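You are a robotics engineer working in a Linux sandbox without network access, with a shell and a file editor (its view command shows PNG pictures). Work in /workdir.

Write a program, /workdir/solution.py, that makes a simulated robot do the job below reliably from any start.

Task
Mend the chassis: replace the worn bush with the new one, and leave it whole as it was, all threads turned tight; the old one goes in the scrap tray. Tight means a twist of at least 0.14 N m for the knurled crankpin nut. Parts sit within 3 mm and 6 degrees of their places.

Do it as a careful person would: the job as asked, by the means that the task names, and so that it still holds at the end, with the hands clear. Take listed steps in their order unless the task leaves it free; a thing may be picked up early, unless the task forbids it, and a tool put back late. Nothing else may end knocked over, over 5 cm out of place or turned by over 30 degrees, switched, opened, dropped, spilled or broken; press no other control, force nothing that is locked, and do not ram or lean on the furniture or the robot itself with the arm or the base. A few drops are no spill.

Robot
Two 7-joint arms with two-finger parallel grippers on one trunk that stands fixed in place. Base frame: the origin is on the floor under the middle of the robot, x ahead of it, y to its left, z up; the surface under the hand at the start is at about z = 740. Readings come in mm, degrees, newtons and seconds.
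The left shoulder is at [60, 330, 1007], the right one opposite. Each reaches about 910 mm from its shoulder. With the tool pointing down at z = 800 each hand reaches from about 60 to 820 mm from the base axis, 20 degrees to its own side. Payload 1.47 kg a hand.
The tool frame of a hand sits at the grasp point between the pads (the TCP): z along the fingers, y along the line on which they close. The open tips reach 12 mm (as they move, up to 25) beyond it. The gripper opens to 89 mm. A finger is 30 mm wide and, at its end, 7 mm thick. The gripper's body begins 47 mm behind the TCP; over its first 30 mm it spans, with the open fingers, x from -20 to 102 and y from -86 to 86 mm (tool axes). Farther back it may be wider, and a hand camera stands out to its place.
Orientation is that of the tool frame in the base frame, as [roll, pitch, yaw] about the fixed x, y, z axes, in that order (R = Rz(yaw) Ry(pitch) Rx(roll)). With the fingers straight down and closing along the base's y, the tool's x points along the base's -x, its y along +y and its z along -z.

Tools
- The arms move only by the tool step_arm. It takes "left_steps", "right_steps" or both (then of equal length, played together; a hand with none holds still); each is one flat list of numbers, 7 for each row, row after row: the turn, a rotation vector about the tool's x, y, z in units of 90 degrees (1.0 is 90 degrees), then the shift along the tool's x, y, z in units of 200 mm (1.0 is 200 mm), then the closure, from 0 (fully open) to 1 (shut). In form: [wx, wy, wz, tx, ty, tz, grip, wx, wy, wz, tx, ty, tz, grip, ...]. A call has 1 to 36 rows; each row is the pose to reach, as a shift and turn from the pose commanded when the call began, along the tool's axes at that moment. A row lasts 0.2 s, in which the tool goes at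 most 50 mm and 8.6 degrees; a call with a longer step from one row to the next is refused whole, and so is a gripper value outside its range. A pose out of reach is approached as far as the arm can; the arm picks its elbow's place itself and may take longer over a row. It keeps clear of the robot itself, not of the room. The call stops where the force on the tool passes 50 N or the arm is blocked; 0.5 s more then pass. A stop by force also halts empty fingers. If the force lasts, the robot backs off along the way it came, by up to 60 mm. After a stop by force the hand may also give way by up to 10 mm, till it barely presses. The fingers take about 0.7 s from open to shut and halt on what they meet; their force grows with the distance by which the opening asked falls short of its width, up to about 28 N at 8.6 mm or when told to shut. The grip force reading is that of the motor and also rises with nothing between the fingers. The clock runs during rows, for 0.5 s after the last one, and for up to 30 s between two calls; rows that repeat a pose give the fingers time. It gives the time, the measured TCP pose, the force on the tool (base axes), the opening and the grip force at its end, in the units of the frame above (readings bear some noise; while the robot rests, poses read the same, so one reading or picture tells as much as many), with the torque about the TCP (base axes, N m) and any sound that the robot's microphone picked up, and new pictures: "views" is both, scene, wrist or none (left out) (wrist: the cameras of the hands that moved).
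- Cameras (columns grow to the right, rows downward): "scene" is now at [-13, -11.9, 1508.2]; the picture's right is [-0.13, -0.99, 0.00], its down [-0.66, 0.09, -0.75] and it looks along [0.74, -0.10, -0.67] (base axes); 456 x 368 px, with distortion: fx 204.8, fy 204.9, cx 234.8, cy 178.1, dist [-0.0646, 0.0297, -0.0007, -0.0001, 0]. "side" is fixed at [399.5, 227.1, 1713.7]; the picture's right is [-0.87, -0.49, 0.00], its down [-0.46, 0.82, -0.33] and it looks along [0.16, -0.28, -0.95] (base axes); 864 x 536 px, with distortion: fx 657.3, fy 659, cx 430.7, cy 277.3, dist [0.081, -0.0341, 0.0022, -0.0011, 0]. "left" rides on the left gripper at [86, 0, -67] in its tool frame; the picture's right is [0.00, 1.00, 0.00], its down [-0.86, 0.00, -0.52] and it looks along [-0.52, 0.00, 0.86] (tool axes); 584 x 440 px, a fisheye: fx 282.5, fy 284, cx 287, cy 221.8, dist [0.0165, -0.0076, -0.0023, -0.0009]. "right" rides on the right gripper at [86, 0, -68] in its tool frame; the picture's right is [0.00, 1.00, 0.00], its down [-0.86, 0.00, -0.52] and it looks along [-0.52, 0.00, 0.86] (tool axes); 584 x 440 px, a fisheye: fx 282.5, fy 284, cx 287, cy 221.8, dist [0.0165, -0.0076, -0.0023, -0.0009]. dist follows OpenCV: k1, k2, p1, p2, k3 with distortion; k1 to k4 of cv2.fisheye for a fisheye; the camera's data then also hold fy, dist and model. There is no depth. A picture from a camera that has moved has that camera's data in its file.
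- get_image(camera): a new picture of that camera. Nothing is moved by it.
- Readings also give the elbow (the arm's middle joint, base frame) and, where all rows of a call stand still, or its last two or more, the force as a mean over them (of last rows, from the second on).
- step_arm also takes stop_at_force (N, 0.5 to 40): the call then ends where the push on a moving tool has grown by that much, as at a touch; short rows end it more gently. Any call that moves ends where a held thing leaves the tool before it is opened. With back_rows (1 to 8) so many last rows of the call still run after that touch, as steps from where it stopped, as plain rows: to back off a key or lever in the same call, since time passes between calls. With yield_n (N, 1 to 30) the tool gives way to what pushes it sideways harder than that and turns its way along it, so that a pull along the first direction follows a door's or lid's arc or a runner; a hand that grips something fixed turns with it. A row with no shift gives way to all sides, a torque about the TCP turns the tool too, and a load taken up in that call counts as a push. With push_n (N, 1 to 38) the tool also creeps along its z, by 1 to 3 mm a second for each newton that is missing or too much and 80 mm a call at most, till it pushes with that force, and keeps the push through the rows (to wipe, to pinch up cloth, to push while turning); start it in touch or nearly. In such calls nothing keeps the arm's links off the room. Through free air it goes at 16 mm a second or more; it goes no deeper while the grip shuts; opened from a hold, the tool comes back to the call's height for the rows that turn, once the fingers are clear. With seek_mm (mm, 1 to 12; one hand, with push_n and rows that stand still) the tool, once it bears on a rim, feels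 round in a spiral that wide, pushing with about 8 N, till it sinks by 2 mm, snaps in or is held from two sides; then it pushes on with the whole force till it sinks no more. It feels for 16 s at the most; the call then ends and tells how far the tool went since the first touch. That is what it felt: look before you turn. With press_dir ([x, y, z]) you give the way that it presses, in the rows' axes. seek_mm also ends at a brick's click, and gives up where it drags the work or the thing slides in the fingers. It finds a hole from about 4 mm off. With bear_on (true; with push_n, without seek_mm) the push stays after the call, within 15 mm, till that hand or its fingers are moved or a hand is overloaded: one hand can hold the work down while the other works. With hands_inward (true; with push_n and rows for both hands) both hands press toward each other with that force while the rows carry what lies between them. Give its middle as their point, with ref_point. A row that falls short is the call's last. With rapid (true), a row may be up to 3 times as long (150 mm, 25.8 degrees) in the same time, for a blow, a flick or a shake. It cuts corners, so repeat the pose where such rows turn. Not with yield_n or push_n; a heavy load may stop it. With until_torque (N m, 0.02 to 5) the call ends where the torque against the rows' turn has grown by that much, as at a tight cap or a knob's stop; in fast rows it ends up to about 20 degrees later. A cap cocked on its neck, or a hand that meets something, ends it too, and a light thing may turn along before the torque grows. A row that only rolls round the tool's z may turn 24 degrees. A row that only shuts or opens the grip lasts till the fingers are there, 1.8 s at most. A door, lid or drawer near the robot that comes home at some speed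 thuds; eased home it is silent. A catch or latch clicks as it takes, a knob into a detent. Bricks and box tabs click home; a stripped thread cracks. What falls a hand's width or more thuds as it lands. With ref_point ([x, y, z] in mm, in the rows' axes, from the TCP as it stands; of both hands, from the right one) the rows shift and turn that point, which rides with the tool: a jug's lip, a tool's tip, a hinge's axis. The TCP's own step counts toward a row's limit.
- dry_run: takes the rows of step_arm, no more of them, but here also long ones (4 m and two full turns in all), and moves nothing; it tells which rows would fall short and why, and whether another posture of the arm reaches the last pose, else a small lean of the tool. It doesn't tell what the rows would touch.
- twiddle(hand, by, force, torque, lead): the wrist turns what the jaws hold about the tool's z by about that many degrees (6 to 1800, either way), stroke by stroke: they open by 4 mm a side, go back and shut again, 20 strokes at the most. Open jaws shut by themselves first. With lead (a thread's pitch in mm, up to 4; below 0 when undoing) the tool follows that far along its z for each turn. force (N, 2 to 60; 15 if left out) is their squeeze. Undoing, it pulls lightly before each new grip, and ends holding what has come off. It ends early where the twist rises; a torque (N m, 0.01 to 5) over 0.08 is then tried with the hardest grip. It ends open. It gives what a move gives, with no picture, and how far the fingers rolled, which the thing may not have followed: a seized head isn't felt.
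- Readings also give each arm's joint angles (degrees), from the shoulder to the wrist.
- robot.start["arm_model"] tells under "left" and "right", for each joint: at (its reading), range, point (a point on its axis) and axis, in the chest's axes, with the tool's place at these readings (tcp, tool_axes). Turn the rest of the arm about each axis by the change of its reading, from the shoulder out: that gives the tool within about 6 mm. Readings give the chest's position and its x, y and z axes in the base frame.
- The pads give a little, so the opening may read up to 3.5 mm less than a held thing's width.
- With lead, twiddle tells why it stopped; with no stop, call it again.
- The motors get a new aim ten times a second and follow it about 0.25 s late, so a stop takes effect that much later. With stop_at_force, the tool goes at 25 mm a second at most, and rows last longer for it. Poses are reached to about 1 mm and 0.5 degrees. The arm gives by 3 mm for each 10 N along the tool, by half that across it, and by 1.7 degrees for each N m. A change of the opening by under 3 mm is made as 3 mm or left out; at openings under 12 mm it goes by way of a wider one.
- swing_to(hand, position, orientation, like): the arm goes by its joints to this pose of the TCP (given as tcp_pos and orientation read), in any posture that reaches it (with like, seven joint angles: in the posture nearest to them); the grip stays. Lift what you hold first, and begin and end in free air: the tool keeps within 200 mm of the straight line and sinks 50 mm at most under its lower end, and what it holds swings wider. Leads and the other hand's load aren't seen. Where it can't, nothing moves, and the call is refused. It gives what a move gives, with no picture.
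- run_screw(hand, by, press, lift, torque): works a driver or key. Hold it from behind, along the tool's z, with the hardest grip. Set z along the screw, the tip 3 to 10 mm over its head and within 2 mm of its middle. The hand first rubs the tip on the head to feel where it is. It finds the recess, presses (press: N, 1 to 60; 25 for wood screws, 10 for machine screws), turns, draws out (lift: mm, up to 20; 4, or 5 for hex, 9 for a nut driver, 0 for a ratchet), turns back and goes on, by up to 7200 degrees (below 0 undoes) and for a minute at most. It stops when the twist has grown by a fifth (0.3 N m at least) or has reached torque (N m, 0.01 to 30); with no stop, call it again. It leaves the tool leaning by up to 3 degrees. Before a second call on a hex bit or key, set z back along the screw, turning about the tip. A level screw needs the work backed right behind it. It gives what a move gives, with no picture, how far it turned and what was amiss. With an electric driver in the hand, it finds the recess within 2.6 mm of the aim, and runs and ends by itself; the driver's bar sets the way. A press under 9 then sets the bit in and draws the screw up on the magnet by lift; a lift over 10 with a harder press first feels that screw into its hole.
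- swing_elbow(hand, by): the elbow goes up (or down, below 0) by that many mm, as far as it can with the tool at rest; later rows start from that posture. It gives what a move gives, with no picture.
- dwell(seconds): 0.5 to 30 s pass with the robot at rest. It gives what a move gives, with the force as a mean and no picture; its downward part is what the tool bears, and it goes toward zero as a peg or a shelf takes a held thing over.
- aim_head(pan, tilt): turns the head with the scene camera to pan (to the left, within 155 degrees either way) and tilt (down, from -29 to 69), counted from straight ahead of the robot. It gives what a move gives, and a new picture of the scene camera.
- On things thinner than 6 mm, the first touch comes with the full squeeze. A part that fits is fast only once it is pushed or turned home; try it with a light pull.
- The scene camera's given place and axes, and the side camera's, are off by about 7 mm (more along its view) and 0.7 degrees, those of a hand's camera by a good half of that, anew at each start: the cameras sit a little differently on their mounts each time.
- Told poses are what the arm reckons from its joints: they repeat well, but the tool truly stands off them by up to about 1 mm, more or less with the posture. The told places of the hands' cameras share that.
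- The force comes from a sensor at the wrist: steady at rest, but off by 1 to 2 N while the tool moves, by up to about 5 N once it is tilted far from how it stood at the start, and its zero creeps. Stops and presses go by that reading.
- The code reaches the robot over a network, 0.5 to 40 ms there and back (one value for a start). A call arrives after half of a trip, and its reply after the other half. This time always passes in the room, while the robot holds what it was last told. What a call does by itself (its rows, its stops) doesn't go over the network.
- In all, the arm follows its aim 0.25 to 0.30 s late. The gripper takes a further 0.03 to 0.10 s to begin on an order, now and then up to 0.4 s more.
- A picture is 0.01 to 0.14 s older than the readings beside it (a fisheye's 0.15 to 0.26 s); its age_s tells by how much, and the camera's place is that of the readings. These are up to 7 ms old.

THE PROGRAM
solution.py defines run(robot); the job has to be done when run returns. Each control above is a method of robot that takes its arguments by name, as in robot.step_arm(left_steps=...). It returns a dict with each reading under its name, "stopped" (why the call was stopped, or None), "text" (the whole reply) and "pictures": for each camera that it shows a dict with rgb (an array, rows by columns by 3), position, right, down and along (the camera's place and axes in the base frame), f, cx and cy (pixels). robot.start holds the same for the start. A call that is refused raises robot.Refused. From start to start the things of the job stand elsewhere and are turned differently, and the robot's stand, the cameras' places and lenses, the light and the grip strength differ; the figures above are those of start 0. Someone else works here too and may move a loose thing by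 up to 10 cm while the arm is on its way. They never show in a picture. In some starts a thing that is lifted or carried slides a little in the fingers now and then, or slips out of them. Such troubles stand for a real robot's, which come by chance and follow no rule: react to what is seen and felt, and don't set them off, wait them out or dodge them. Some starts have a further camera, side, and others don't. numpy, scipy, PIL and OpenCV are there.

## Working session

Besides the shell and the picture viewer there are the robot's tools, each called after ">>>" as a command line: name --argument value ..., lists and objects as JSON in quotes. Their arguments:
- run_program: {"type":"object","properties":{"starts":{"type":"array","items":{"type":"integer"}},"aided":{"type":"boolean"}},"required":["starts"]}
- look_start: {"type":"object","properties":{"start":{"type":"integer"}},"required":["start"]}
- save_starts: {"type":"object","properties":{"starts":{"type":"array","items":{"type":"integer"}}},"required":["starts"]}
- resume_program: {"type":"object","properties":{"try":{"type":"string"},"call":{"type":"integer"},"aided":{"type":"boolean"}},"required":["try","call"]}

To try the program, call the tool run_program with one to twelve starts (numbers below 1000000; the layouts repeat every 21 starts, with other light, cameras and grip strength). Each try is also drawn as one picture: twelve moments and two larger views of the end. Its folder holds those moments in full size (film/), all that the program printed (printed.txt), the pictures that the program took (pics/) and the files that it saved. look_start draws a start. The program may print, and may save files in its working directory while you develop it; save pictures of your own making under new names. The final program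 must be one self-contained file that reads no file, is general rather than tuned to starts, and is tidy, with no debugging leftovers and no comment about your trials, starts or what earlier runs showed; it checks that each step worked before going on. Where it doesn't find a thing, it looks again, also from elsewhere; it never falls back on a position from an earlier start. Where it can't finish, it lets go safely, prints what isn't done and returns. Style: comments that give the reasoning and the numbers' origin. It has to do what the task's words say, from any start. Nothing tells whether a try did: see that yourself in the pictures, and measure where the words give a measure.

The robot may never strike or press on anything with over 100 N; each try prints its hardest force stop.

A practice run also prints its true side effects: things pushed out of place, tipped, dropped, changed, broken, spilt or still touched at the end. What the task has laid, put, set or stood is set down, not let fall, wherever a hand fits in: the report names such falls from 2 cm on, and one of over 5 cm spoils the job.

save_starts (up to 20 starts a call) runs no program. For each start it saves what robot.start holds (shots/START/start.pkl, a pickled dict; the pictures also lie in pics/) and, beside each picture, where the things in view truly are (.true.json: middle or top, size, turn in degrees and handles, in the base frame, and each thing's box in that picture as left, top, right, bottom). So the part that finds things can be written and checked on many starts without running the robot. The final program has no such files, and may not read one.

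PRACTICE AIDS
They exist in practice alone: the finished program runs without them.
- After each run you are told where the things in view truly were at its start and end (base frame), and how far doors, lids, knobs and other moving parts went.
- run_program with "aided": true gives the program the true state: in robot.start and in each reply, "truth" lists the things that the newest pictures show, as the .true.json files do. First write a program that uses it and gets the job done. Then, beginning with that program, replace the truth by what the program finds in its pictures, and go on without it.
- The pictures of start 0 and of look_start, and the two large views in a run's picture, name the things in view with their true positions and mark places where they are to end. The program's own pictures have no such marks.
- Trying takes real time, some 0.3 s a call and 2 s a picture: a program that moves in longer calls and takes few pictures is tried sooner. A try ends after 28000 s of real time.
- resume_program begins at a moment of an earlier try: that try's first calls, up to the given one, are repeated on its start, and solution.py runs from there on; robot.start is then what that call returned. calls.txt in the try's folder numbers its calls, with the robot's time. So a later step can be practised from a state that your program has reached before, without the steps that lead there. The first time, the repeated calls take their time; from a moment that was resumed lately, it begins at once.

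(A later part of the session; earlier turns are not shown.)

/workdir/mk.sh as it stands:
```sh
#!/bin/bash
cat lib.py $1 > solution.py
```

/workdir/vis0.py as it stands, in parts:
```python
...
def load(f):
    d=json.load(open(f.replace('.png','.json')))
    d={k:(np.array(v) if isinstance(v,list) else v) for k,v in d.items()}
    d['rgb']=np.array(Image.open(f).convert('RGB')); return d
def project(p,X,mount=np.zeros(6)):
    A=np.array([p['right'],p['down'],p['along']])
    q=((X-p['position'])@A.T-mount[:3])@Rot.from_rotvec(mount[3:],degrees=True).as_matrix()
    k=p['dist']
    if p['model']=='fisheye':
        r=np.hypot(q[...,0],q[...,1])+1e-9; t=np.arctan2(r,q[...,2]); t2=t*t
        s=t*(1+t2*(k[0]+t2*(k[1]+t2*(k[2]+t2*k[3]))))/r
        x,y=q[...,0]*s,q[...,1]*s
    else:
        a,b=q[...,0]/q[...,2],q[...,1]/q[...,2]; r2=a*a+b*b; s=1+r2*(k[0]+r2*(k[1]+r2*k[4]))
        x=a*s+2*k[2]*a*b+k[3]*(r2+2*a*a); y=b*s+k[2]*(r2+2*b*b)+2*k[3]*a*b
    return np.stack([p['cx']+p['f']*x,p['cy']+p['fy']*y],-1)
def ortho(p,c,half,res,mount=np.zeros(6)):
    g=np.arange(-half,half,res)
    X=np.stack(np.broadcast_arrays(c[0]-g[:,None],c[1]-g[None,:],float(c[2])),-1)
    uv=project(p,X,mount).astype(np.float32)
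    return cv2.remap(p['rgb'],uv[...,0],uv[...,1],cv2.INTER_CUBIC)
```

View /tmp/a.png

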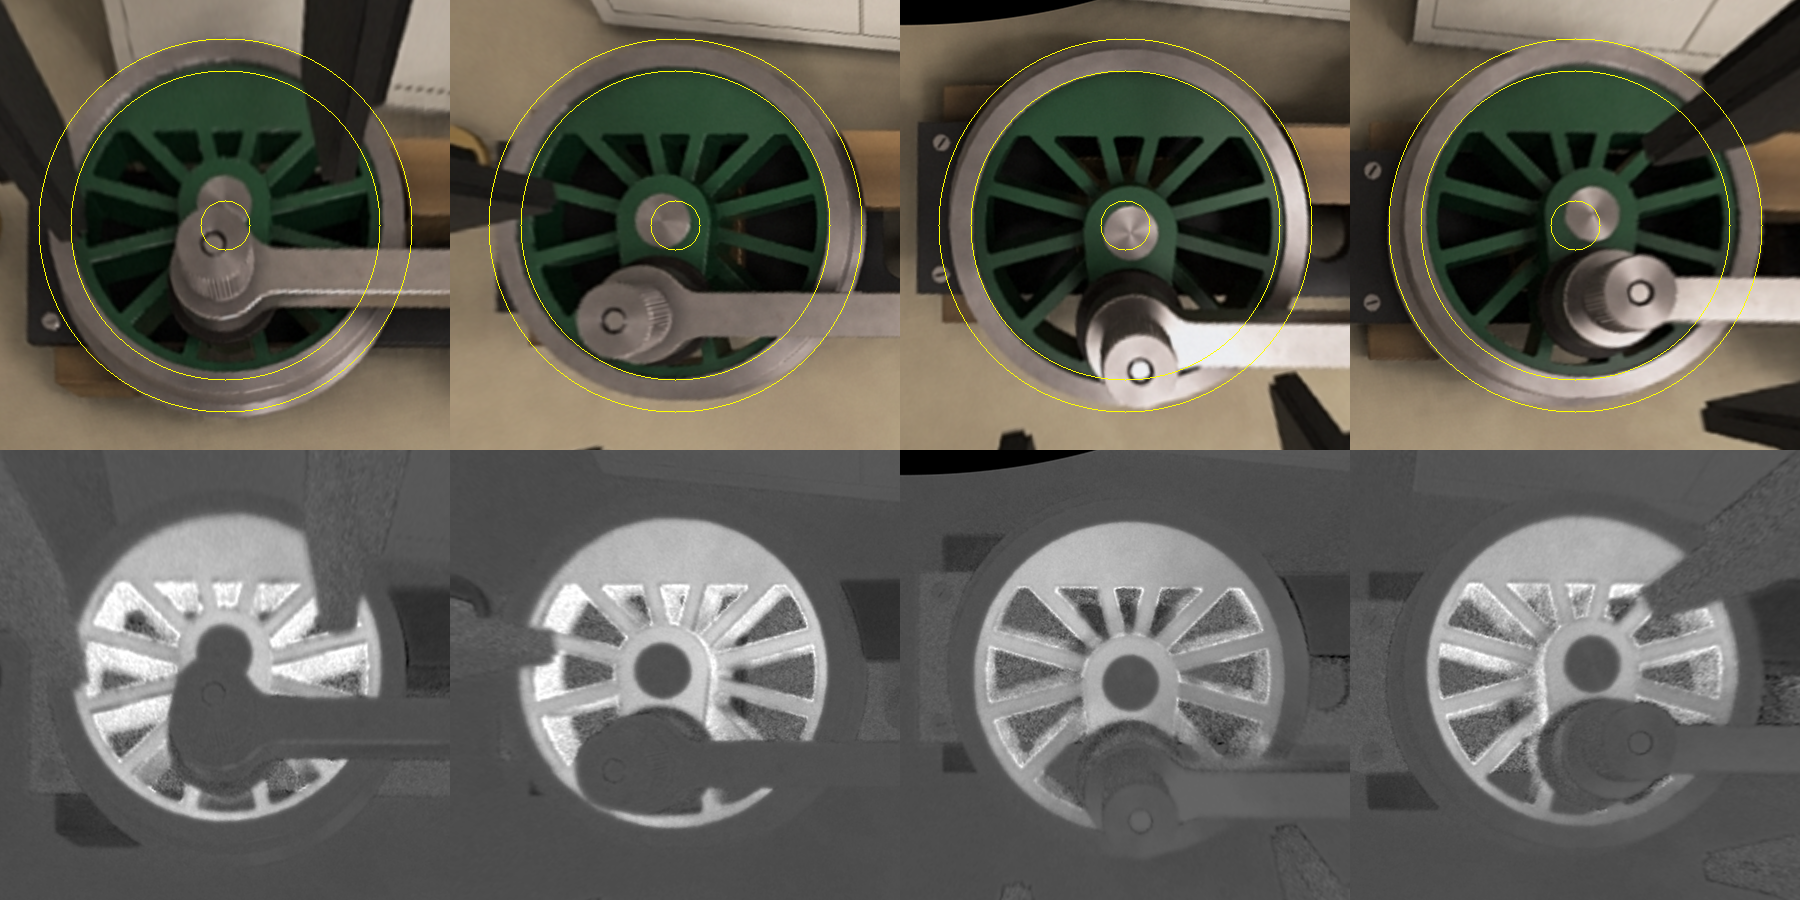

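```bash
cd /workdir; python3 - <<'E'
from vis0 import *
ims=[]
for s in (2,5,9,17,3,18):
    p=load(f'shots/{s}/pics/000_scene.png')
    o=ortho(p,(600,50,740),800,3.2)[100:400,:500].copy()
    for x in range(200,1100,100):
        r=int((1400-x)/3.2)-100; cv2.line(o,(0,r),(500,r),(0,255,255),1); cv2.putText(o,str(x),(0,r),0,0.35,(255,255,0))
    for y in range(-600,900,200):
        c=int((850-y)/3.2); cv2.line(o,(c,0),(c,300),(0,255,255),1); cv2.putText(o,str(y),(c,295),0,0.35,(255,255,0))
    ims.append(o)
a=ortho(load('shots/9/pics/000_side.png'),(640,100,770),175,0.7); b=ortho(load('shots/9/pics/000_left.png'),(640,100,770),175,0.7); c=ortho(load('shots/6/pics/000_side.png'),(640,30,775),250,1.0)
Image.fromarray(np.vstack([np.hstack(ims[:3]),np.hstack(ims[3:]),np.hstack([x[:500,:500] for x in (a,b,c)])])).save('/tmp/c.png')
E
```

```text
(no output)
```

View /tmp/c.png

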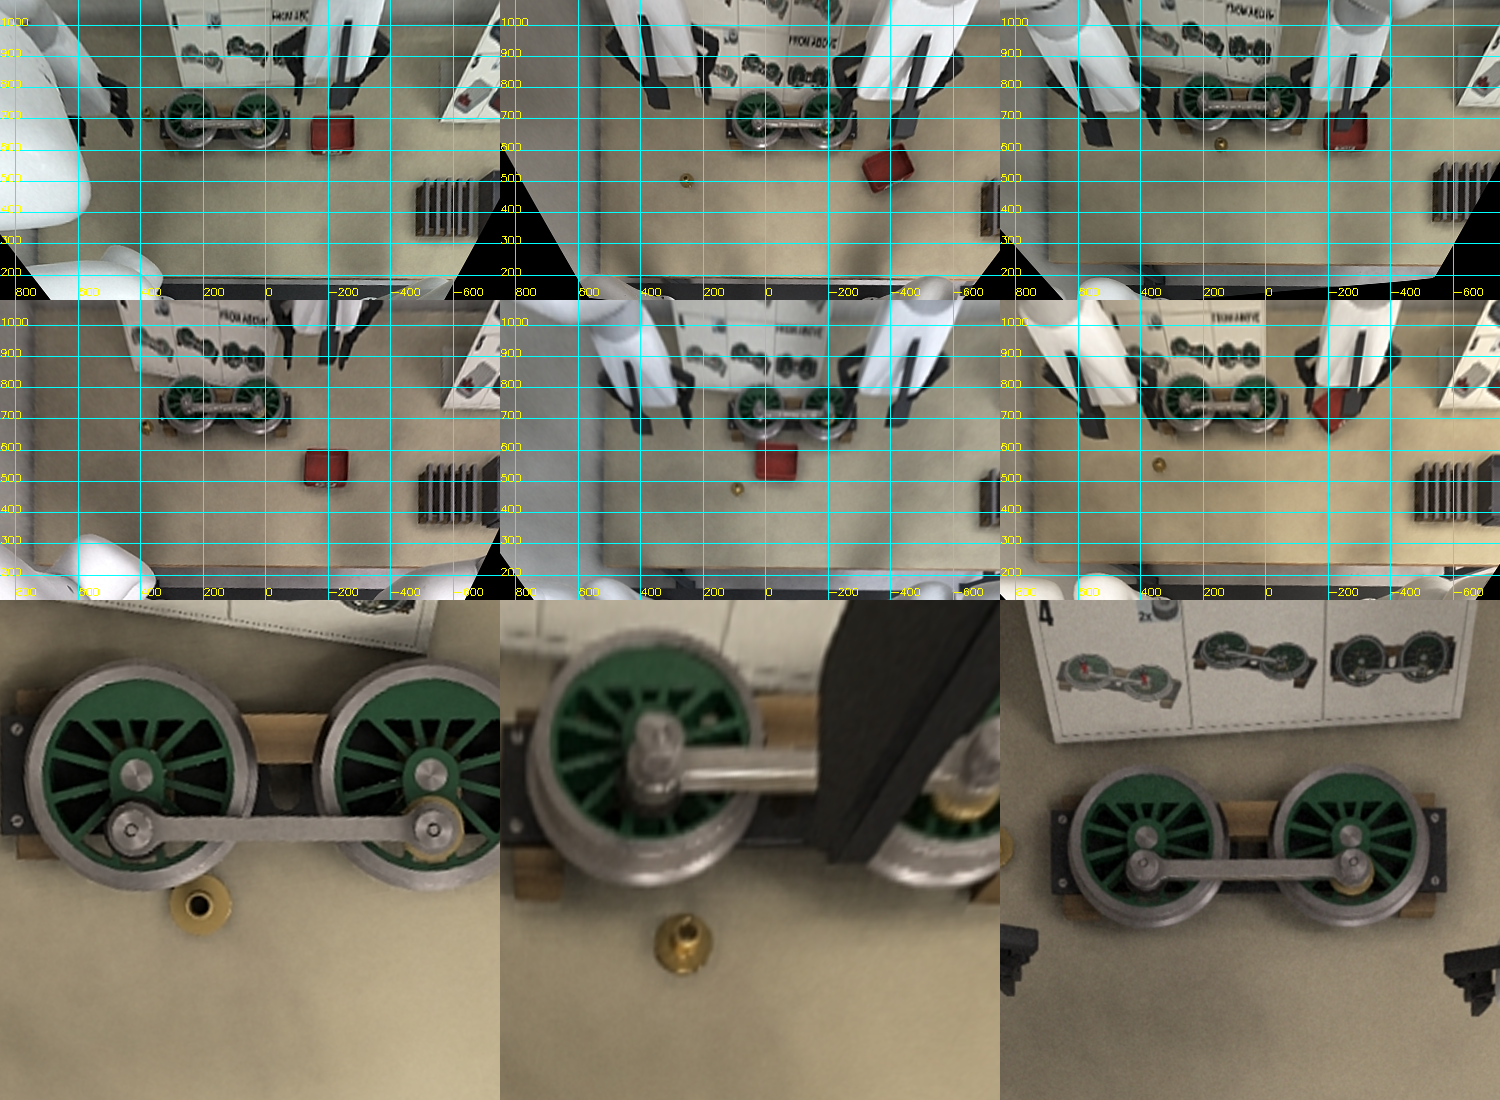

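```bash
mkdir -p /workdir/src; cd /workdir; cat > src/a_head.py <<'E'
"""Mend the chassis: swap the worn crankpin bush for the new one.

The work follows the leaflet, first backwards and then forwards: both nuts off,
rod off, worn bush off and into the scrap tray, new bush on, rod on, both nuts
on and tight.  Lengths are in mm, angles in degrees, all in the base frame.

The fits catch a part that is at most 1.5 mm off, and the hand cameras are
mounted some 4 mm off, so each hand first calibrates its camera on the chassis.
Every loose part is looked for afresh just before it is taken, and is measured
in the fingers just before it is fitted, since it may have been moved or have
slid.
"""
import itertools
import math

import cv2
import numpy as np
from scipy.optimize import least_squares
from scipy.spatial.transform import Rotation

# The kit's sizes, measured in close views.  Heights count from the table's
# top, which the task gives.
TABLE = 740.0
WHEEL_TOP = TABLE + 53.0        # the wheels' faces
SEAT = TABLE + 61.0             # the crank boss, on which a bush rests
ROD_SEAT = TABLE + 65.0         # a bush's flange, on which the rod rests
SHOULDER = TABLE + 76.5         # the crankpin's end, against which a nut tightens
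THREAD_TOP = TABLE + 84.0       # here an undone nut rests; the stud is plain above
STUD_TOP = TABLE + 88.5
WHEELBASE = 200.0               # also the distance between the rod's eyes
THROW = 32.0                    # from a wheel's hub to its crankpin
GREEN_RADIUS = 61.0             # the painted centre of a wheel
WHEEL_RADIUS = 80.0             # over the flange
HUB_RADIUS = 11.0
PITCH = 1.25                    # an M8 thread
TRAY_FLOOR = TABLE + 4.0
TRAY_RIM = TABLE + 28.0

UP = np.array([0.0, 0.0, 1.0])


class Trouble(Exception):
    """A step did not work; the message says what was seen or felt."""


def wrap(angle):
    return (angle + 180.0) % 360.0 - 180.0


def heading(vector):
    return math.degrees(math.atan2(vector[1], vector[0]))


def unit(angle):
    return np.array([math.cos(math.radians(angle)), math.sin(math.radians(angle))])


def at(xy, z):
    return np.array([xy[0], xy[1], z], float)


def turned(angle):
    return Rotation.from_euler("z", angle, degrees=True).as_matrix()


def length(vectors):
    return np.linalg.norm(vectors, axis=-1)


def distance_to_line(points, a, b):
    """Distance of points from the stretch between a and b."""
    share = np.clip((points - a) @ (b - a) / max(np.dot(b - a, b - a), 1e-9), 0, 1)
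    return length(points - a - share[..., None] * (b - a))


E
cat > src/b_view.py <<'E'
# ---------------------------------------------------------------- pictures

class View:
    """A picture with its camera's geometry.

    mount is the camera's offset from its told pose (shift and rotation vector,
    camera axes).  hand is the TCP's position, axes and opening for a hand
    camera, so that what the gripper hides can be left out.
    """

    def __init__(self, picture, mount=np.zeros(6), hand=None):
        self.picture, self.hand = picture, hand
        self.remount(mount)
        rgb = cv2.GaussianBlur(picture["rgb"].astype(np.float32), (0, 0), 0.7)
        # Colours are taken relative to the bare table, which fills most of the
        # space before the robot; this removes the colour cast and the exposure.
        bare = grid((430.0, 50.0), (180.0, 400.0), 12.0, TABLE).reshape(-1, 3)
        seen = self.sample(rgb, self.project(bare))[self.shows(bare)]
        if len(seen) < 30:
            seen = rgb.reshape(-1, 3)
        self.colour = rgb / np.maximum(np.median(seen, axis=0), 20.0).astype(np.float32)
        self.slopes = {}

    def remount(self, mount):
        told = np.array([self.picture[name] for name in ("right", "down", "along")], float)
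        self.eye = np.array(self.picture["position"], float) + mount[:3] @ told
        self.axes = Rotation.from_rotvec(mount[3:], degrees=True).as_matrix().T @ told

    def project(self, points):
        """Pixels (column, row) of points, by OpenCV's two lens models."""
        lens = self.picture
        x, y, z = np.moveaxis((points - self.eye) @ self.axes.T, -1, 0)
        k = lens.get("dist", np.zeros(5))
        if lens.get("model") == "fisheye":
            r = np.hypot(x, y) + 1e-9
            t = np.arctan2(r, z)
            scale = t * np.polyval([k[3], k[2], k[1], k[0], 1.0], t * t) / r
            u, v = x * scale, y * scale
        else:
            x, y = x / np.maximum(z, 1.0), y / np.maximum(z, 1.0)
            r2 = np.minimum(x * x + y * y, 4.0)
            scale = np.polyval([k[4], k[1], k[0], 1.0], r2)
            u = x * scale + 2 * k[2] * x * y + k[3] * (r2 + 2 * x * x)
            v = y * scale + 2 * k[3] * x * y + k[2] * (r2 + 2 * y * y)
        return np.stack([lens["cx"] + lens["f"] * u,
                         lens["cy"] + lens.get("fy", lens["f"]) * v], -1)

    @staticmethod
    def sample(image, pixels):
        table = np.clip(pixels, -9, 9999).astype(np.float32)
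        table = table.reshape(-1, pixels.shape[-2], 2)
        values = cv2.remap(image, table, None, cv2.INTER_LINEAR)
        return values.reshape(pixels.shape[:-1] + image.shape[2:])

    def shows(self, points):
        """Which points lie in the picture, and not behind the camera's own gripper."""
        rows, columns = self.picture["rgb"].shape[:2]
        u, v = np.moveaxis(self.project(points), -1, 0)
        rays = points - self.eye
        # The fisheyes' image circle ends about 60 degrees off their axis.
        inside = ((u > 2) & (u < columns - 3) & (v > 2) & (v < rows - 3)
                  & (rays @ self.axes[2] > 0.52 * length(rays)))
        if self.hand is None:
            return inside
        # The fingers fill a slab 16 mm to each side of the tool's y-z plane.  A
        # ray gets through beyond the tips, or between the pads below the palm.
        tcp, axes, opening = self.hand
        eye, rays = (self.eye - tcp) @ axes, rays @ axes
        run = np.maximum(-rays[..., 0], 1e-6)
        enters, leaves = (eye[0] - 16.0) / run, np.minimum((eye[0] + 16.0) / run, 1.0)
        depth = eye[2] + enters * rays[..., 2]
        between = (np.abs(eye[1] + leaves * rays[..., 1]) < opening / 2) & (depth > -36.0)
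        return inside & ((enters > 1) | (depth > tip_reach(opening) + 1.0) | between)

    def slope(self, channel):
        """Column and row derivatives, side by side, of what shows an edge best."""
        if channel not in self.slopes:
            r, g, b = np.moveaxis(self.colour, -1, 0)
            # Steel and table are often equally bright, so hue counts threefold.
            layers = {"green": [3 * (g - r)], "light": [g],
                      "any": [np.sqrt(g + 0.02) * 1.6, 3 * (b - g) / np.sqrt(g + 0.3)]}[channel]
            self.slopes[channel] = np.dstack(
                [cv2.Sobel(layer, cv2.CV_32F, dx, 1 - dx, scale=1 / 8)
                 for dx in (1, 0) for layer in layers])
        return self.slopes[channel]


def grid(centre, half, step, z):
    """Points on a level plane, indexed [x, y]."""
    xs, ys = (c + np.arange(-round(h / step), round(h / step) + 1) * step
              for c, h in zip(centre, np.broadcast_to(half, 2)))
    return np.stack(np.broadcast_arrays(xs[:, None], ys[None, :], float(z)), -1)


def tip_reach(opening):
    """How far the fingertips reach beyond the TCP, as felt on the table."""
    return float(np.interp(opening, [26, 34, 44, 60, 88.7], [25.0, 24.5, 23.7, 21.0, 12.0]))


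# ---------------------------------------------------------------- outlines
# An outline is an array of rows (point, tangent) in a part's own frame, whose
# origin is the middle of the part's underside.  Tangents run anticlockwise.

def ring(radius, z, towards=0.0, arc=360.0, x=0.0, spacing=2.0):
    count = max(16, int(math.radians(arc) * radius / spacing))
    a = np.radians(towards + arc * ((np.arange(count) + 0.5) / count - 0.5))
    return np.stack([x + radius * np.cos(a), radius * np.sin(a), z + 0 * a,
                     -np.sin(a), np.cos(a), 0 * a], -1)


def nut_outline(near):
    """near is the direction of the camera: only that side's lower edge shows."""
    return np.vstack([ring(12.7, 11.8, near + 180, 200), ring(12.5, 12.0, near, 140, spacing=4),
                      ring(13.0, 0.5, near, 160), ring(4.2, 12.0, spacing=1.0)])


def bush_outline(near):
    return np.vstack([ring(21.8, 3.8, near + 180, 200), ring(22.0, 0.3, near, 160),
                      ring(9.8, 13.8, near + 180, 180), ring(7.6, 13.8, spacing=1.5)])


def rod_outline(_near):
    x = np.arange(-70.0, 71.0, 7.0)
    sides = [np.stack(np.broadcast_arrays(x, y, 9.8, 1.0, 0.0, 0.0), -1) for y in (-7.9, 7.9)]
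    ends = [part for x, outward in ((-100.0, 180.0), (100.0, 0.0))
            for part in (ring(17.9, 9.8, outward, 250, x, 3.0), ring(10.8, 10.0, x=x))]
    return np.vstack(sides + ends)


def edge_scores(view, outline, origins, axes, channel):
    """How well the picture bears out the outline (0 to 1) at each of many poses."""
    points = origins[:, None, :] + outline[:, :3] @ np.swapaxes(axes, 1, 2)
    middle = len(origins) // 2
    keep = view.shows(points[middle])
    if keep.sum() < 12:
        return np.zeros(len(origins))
    points = points[:, keep]
    pixels = view.project(points)
    along = view.project(points[middle] + 0.1 * outline[keep, 3:] @ axes[middle].T) - pixels[middle]
    tu, tv = (along / (length(along)[:, None] + 1e-9)).T[..., None]
    if channel == "groove":
        # A dark line: brighter a pixel and a half to either side.
        light, aside = view.colour[..., 1].copy(), 1.6 * np.hstack([tv, -tu])
        sides = np.minimum(view.sample(light, pixels + aside), view.sample(light, pixels - aside))
        strength = (sides - view.sample(light, pixels)) / (sides + 0.2) / 2
    else:
        du, dv = np.split(view.sample(view.slope(channel.strip("-")), pixels), 2, axis=-1)
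        inward = du * tv - dv * tu
        if channel == "any":
            # Edges that run across the outline belong to something else.
            strength = length(inward) - 0.7 * length(du * tu + dv * tv)
        else:
            strength = inward[..., 0] * (-1 if channel[0] == "-" else 1)
    # Saturating keeps one glint from outweighing a whole faint edge.
    strength = np.maximum(strength, 0)
    return (strength / (strength + 0.12)).mean(axis=1)


def search(score, guess, spans, steps, rounds=3):
    """The best parameters and their score, on a grid that is refined in rounds."""
    best, spans, steps = (np.array(a, float) for a in (guess, spans, steps))
    for _ in range(rounds):
        ranges = [np.arange(-round(s / d), round(s / d) + 1) * d for s, d in zip(spans, steps)]
        trials = best + np.array(list(itertools.product(*ranges)))
        # Shuffled batches bound the memory; each has the guess in its middle,
        # where edge_scores takes the edges' directions and what is hidden.
        scores = np.concatenate([
            np.delete(score(np.insert(batch, (len(batch) + 1) // 2, best, axis=0)),
                      (len(batch) + 1) // 2)
            for batch in np.array_split(trials, len(trials) // 1500 + 1)])
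        best = trials[np.argmax(scores)]
        spans, steps = np.minimum(spans, steps), steps / 3
    return best, float(scores.max())


def fit_level(view, outline, z, guess, spans, steps, channel="any"):
    """Fit (x, y, turn) of an outline that lies level at height z."""
    def score(poses):
        origins = np.column_stack([poses[:, :2], np.full(len(poses), z)])
        return edge_scores(view, outline, origins, turned(poses[:, 2:]), channel)
    return search(score, guess, spans, steps)


E
cat > dev.py <<'E'
import glob, json, pickle, sys
src=''.join(open(f).read() for f in sorted(glob.glob('/workdir/src/[a-z]_*.py')))
exec(compile(src,'solution','exec'))
from PIL import Image
def load(f):
    d=json.load(open(f.replace('.png','.json')))
    d={k:(np.array(v) if isinstance(v,list) else v) for k,v in d.items()}
    d['rgb']=np.array(Image.open(f).convert('RGB')); return d
def hand_of(p,w,off=(86,0,-67.5)):
    A=np.array([p['right'],p['down'],p['along']]); T=np.array([[0,1,0],[-.857,0,-.516],[-.516,0,.857]])
    R=A.T@T; return (p['position']-R@np.array(off),R,w)
def hv(f,w=60,mount=np.zeros(6)):
    p=load(f); return View(p,mount,hand_of(p,w))
def overlay(v,ptss,half=45,sc=4,centre=None,label=''):
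    uv=[v.project(p) for p in ptss]; c=np.round(np.vstack(uv).mean(0) if centre is None else centre).astype(int)
    M=np.array([[sc,0,(half-c[0])*sc],[0,sc,(half-c[1])*sc]],float)
    im=cv2.warpAffine(v.picture['rgb'],M,(2*half*sc,2*half*sc),flags=cv2.INTER_CUBIC)
    for u,p in zip(uv,ptss):
        for q,s in zip(u,v.shows(p)):
            q=M@np.r_[q,1]; cv2.circle(im,(int(round(q[0])),int(round(q[1]))),1,(0,255,255) if s else (255,0,0),-1)
    cv2.putText(im,label,(2,12),0,0.45,(255,255,0)); return im
def save(ims,n,f='/tmp/a.png'):
    h=max(i.shape[0] for i in ims); w=max(i.shape[1] for i in ims)
    W=np.zeros((h*((len(ims)+n-1)//n),w*n,3),np.uint8)
    for k,i in enumerate(ims): W[(k//n)*h:(k//n)*h+i.shape[0],(k%n)*w:(k%n)*w+i.shape[1]]=i
    Image.fromarray(W).save(f)
E
cat > t1.py <<'E'
from dev import *
import time
P='runs/008_start0/pics/'
for names,pin,other in ((['001_left','003_left','004_left','006_left','007_left'],(659,80),-200),(['059_right','062_right','063_right','064_right','066_right'],(659,-120),200)):
    vs=[hv(P+n+'.png') for n in names]
    g=np.array([61,793,11,801,32.])
    x=np.r_[np.zeros(6),pin]
    for it in range(3):
        obs=[]
        for v in vs:
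            v.remount(x[:6])
            for k,(o,c,z,ch) in enumerate(((ring(g[0],0),x[6:8]+[g[4],0],g[1],'green'),(ring(g[0],0),x[6:8]+[g[4],other],g[1],'green'),(ring(g[2],0),x[6:8]+[g[4],0],g[3],'-green'),(ring(g[2],0),x[6:8]+[g[4],other],g[3],'-green'),(ring(3.9,0,spacing=.7),x[6:8],828.5,'groove'))):
                sp=8 if it==0 else 2
                p,s=fit_level(v,o,z,[*c,0],[sp,sp,0],[.7,.7,1],ch)
                obs.append((v,k,v.project(at(p,z)),s))
        def res(y):
            for v in vs: v.remount(y[:6])
            C=[at(y[6:8]+y[8:10],y[10]),at(y[6:8]+y[8:10]+[y[12],other],y[10]),at(y[6:8]+y[8:10],y[11]),at(y[6:8]+y[8:10]+[y[12],other],y[11]),at(y[6:8],828.5)]
            return np.concatenate([(v.project(C[k])-uv)*(s>0.25) for v,k,uv,s in obs]+[y[:3]/20,y[3:6]/2])
        r=least_squares(res,np.r_[x,g[4],0,g[1],g[3],0],loss='soft_l1',f_scale=0.5); y=r.x; x=y[:8]; g[1]=y[10]; g[3]=y[11]; g[4]=y[8]
        print(np.round(y,2))
    res(y)
    print(np.round([o[3] for o in obs],2).reshape(5,5)); print(np.round(length(r.fun[:-6].reshape(5,5,2)),1))
    for nm,c,z,ch,rs in (('green',x[6:8]+y[8:10],g[1],'green',np.arange(58,64,.25)),('hub',x[6:8]+y[8:10],g[3],'-green',np.arange(9,13,.2)),('groove',x[6:8],828.5,'groove',np.arange(3,5,.1))):
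        print(nm,[round(float(rs[np.argmax([edge_scores(v,ring(q,0,spacing=.7),at(c,z)[None],np.eye(3)[None],ch)[0] for q in rs])]),2) for v in vs])
E
time python3 t1.py
```

```text
[ 4.8000e-01 -8.7000e-01 -1.0450e+01  8.0000e-02 -1.8000e-01 -1.3000e-01
  6.5759e+02  7.9980e+01  3.5690e+01 -5.7000e-01  7.9257e+02  8.0105e+02
 -4.1000e-01]
[ 5.4000e-01 -6.2000e-01 -1.2190e+01  1.1000e-01 -1.7000e-01 -1.2000e-01
  6.5743e+02  7.9500e+01  3.6230e+01 -1.2000e-01  7.9257e+02  8.0135e+02
  3.4000e-01]
[ 1.1800e+00 -1.2000e-01 -1.0840e+01  2.6000e-01 -3.9000e-01 -2.4000e-01
  6.5742e+02  7.9500e+01  3.6000e+01 -1.1000e-01  7.9257e+02  8.0133e+02
  1.4800e+00]
[[0.21 0.23 0.47 0.45 0.33]
 [0.2  0.17 0.39 0.44 0.38]
 [0.17 0.   0.52 0.   0.38]
 [0.13 0.2  0.48 0.22 0.56]
 [0.19 0.25 0.47 0.   0.5 ]]
[[0.  0.  0.1 0.5 0.6]
 [0.  0.  0.7 0.3 0.1]
 [0.  0.  0.2 0.  0.3]
 [0.  0.  0.2 0.  0.3]
 [0.  0.  0.5 0.  0.3]]
green [63.75, 63.75, 63.75, 63.75, 63.75]
hub [10.8, 11.0, 11.0, 11.2, 11.2]
groove [3.7, 3.7, 3.7, 3.8, 3.8]
[ 2.6300e+00  3.7000e-01 -4.8200e+00 -8.0000e-02 -1.0000e-01 -7.0000e-02
  6.5811e+02 -1.2091e+02  3.6160e+01 -3.6000e-01  7.9465e+02  8.0138e+02
  1.0000e-02]
[ 2.2400e+00  1.7000e-01 -5.5700e+00 -1.5000e-01 -3.0000e-02  2.0000e-02
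  6.5796e+02 -1.2095e+02  3.6470e+01  7.0000e-02  7.9231e+02  8.0122e+02
  8.7000e-01]
[ 2.1900e+00 -0.0000e+00 -5.6100e+00 -2.2000e-01 -3.0000e-02  1.0000e-02
  6.5797e+02 -1.2097e+02  3.6600e+01  3.0000e-02  7.9111e+02  8.0136e+02
  6.6000e-01]
[[0.16 0.19 0.44 0.45 0.45]
 [0.16 0.12 0.38 0.42 0.49]
 [0.12 0.   0.37 0.   0.57]
 [0.13 0.26 0.53 0.45 0.53]
 [0.17 0.18 0.52 0.36 0.34]]
[[0.  0.  0.1 0.2 0.6]
 [0.  0.  0.7 0.3 0.3]
 [0.  0.  0.8 0.  0.1]
 [0.  2.1 0.6 0.9 0.2]
 [0.  0.  0.5 0.5 0.4]]
green [63.75, 63.75, 63.75, 63.75, 63.75]
hub [11.2, 11.0, 11.6, 11.2, 11.2]
groove [3.9, 3.8, 3.9, 3.9, 3.7]
real	0m4.092s
user	0m3.903s
sys	0m0.181s
```

```bash
cd /workdir; sed -i 's/g=np.array(\[61,793,11,801,32.\])/g=np.array([65,793,11,801,36.]); np.set_printoptions(suppress=True,linewidth=200); ims=globals().get("ims",[])/; s/np.arange(58,64,.25)/np.arange(60,70,.25)/; s/range(3):/range(4):/' t1.py; cat >> t1.py <<'E'
    for v in vs[1:4]:
        ims.append(overlay(v,[ring(g[0],0)[:,:3]+at(x[6:8]+y[8:10],g[1]),ring(11,0)[:,:3]+at(x[6:8]+y[8:10],g[3]),ring(3.9,0)[:,:3]+at(x[6:8],828.5)],half=130,sc=2))
save(ims,3)
E
python3 t1.py
```

```text
[ -0.17  -1.33 -11.52  -0.05   0.04   0.02 657.51  80.06  36.05  -0.71 794.07 801.02  -0.65]
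[  0.46  -0.82 -12.35   0.04  -0.15  -0.14 657.45  79.52  36.2   -0.1  793.7  801.51  -0.08]
[  0.54  -0.55 -12.     0.14  -0.17  -0.15 657.42  79.48  36.18  -0.08 793.07 801.41  -0.15]
[  0.56  -0.42 -11.86   0.17  -0.18  -0.16 657.43  79.5   36.15  -0.09 792.99 801.5   -0.13]
[[0.49 0.47 0.47 0.45 0.32]
 [0.46 0.38 0.39 0.44 0.38]
 [0.41 0.   0.52 0.   0.38]
 [0.35 0.31 0.48 0.22 0.55]
 [0.4  0.32 0.47 0.   0.5 ]]
[[0.7 0.1 0.4 1.2 0.8]
 [0.1 1.1 0.6 1.1 0.2]
 [0.1 0.  0.3 0.  0.3]
 [0.3 1.2 0.  0.  0.3]
 [0.2 0.9 0.4 0.  0.1]]
green [65.25, 65.0, 65.5, 65.5, 65.25]
hub [10.8, 11.0, 11.0, 11.2, 11.2]
groove [3.4, 3.8, 3.7, 3.8, 3.8]
[   2.32    0.01   -6.09   -0.18   -0.03   -0.05  658.04 -120.91   36.32    0.33  794.64  801.69   -0.19]
[   2.27    0.14   -5.54   -0.17   -0.04    0.05  657.96 -120.94   36.41   -0.11  793.51  801.5     0.35]
[   2.29    0.2    -5.38   -0.15   -0.05    0.05  657.95 -120.93   36.41   -0.14  793.19  801.41    0.37]
[   2.26    0.24   -5.34   -0.13   -0.05    0.05  657.97 -120.96   36.41   -0.12  793.1   801.39    0.41]
[[0.46 0.45 0.44 0.45 0.45]
 [0.43 0.4  0.38 0.42 0.49]
 [0.36 0.   0.37 0.   0.57]
 [0.36 0.4  0.53 0.45 0.53]
 [0.46 0.28 0.53 0.36 0.34]]
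[[0.2 0.4 0.4 0.6 0.5]
 [0.8 0.4 0.3 0.8 0.3]
 [0.8 0.  1.1 0.  0.1]
 [0.3 0.7 0.3 0.2 0.2]
 [0.6 0.5 0.3 0.4 0.4]]
green [65.5, 65.5, 65.5, 65.5, 65.75]
hub [11.2, 11.0, 11.6, 11.2, 11.0]
groove [3.9, 3.8, 3.8, 3.9, 3.7]
```

```bash
cd /workdir; cat > t2.py <<'E'
from dev import *
import re
np.set_printoptions(suppress=True,linewidth=200,precision=2)
for s in range(6):
    d=pickle.load(open(f'shots/{s}/start.pkl','rb'))
    for h in ('left','right'):
        R=Rotation.from_euler('xyz',d[h+'_orientation'],degrees=True).as_matrix(); p=d['pictures'][h]
        print(s,h,(p['position']-d[h+'_tcp_pos'])@R, p['along']@R, p['right']@R, p['f'])
def chk(f,pos,ori):
    p=load(f); R=Rotation.from_euler('xyz',ori,degrees=True).as_matrix(); print(f[-14:],(p['position']-pos)@R,(p['position']-pos)-R@[86,0,-67],p['along']@R)
P='runs/003_start0/pics/'
chk(P+'034_left.png',[658.4,79.9,843.0],[-179.9,0,180]); chk(P+'037_left.png',[658.9,79.5,846.1],[179.8,.7,130.6]); chk(P+'040_left.png',[658.5,79.7,849.8],[179.3,.6,150.7]); chk(P+'043_left.png',[658.1,79.9,851.2],[179.1,-.8,50.7])
E
python3 t2.py
```

```text
0 left [ 86.8  -0.  -66.3] [-0.52 -0.    0.86] [0. 1. 0.] 282.5
0 right [ 87.68  -0.6  -67.35] [-0.52 -0.    0.86] [0. 1. 0.] 282.5
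1 left [ 86.4   1.1 -67.7] [-0.52 -0.    0.86] [0. 1. 0.] 282.5
1 right [ 87.08   1.1  -67.55] [-0.52 -0.    0.86] [-0.  1.  0.] 282.5
2 left [ 86.4   0.8 -67.6] [-0.52  0.    0.86] [-0.  1. -0.] 282.5
2 right [ 87.2    1.05 -67.5 ] [-0.52  0.    0.86] [-0.  1. -0.] 282.5
3 left [ 87.7   0.2 -67.3] [-0.52 -0.    0.86] [-0.  1. -0.] 282.5
3 right [ 88.1   -0.37 -67.3 ] [-0.52  0.    0.86] [0. 1. 0.] 282.5
4 left [ 87.32   0.65 -67.35] [-0.52 -0.    0.86] [-0.  1.  0.] 282.5
4 right [ 87.82   0.55 -67.25] [-0.52 -0.    0.86] [-0.  1.  0.] 282.5
5 left [ 87.1   -0.75 -67.5 ] [-0.52  0.    0.86] [0. 1. 0.] 282.5
5 right [ 86.72  -1.15 -67.45] [-0.52  0.    0.86] [0. 1. 0.] 282.5
s/034_left.png [ 86.5   -0.22 -66.4 ] [-0.5  -0.22 -0.6 ] [-0.52 -0.    0.86]
s/037_left.png [ 86.85  -0.77 -66.37] [-1.13  0.14 -0.64] [-0.52 -0.    0.86]
s/040_left.png [ 86.87  -0.51 -66.22] [-0.99 -0.01 -0.79] [-0.52 -0.    0.86]
s/043_left.png [ 85.32  -0.7  -66.33] [-0.96 -0.09 -0.69] [-0.52  0.    0.86]
```

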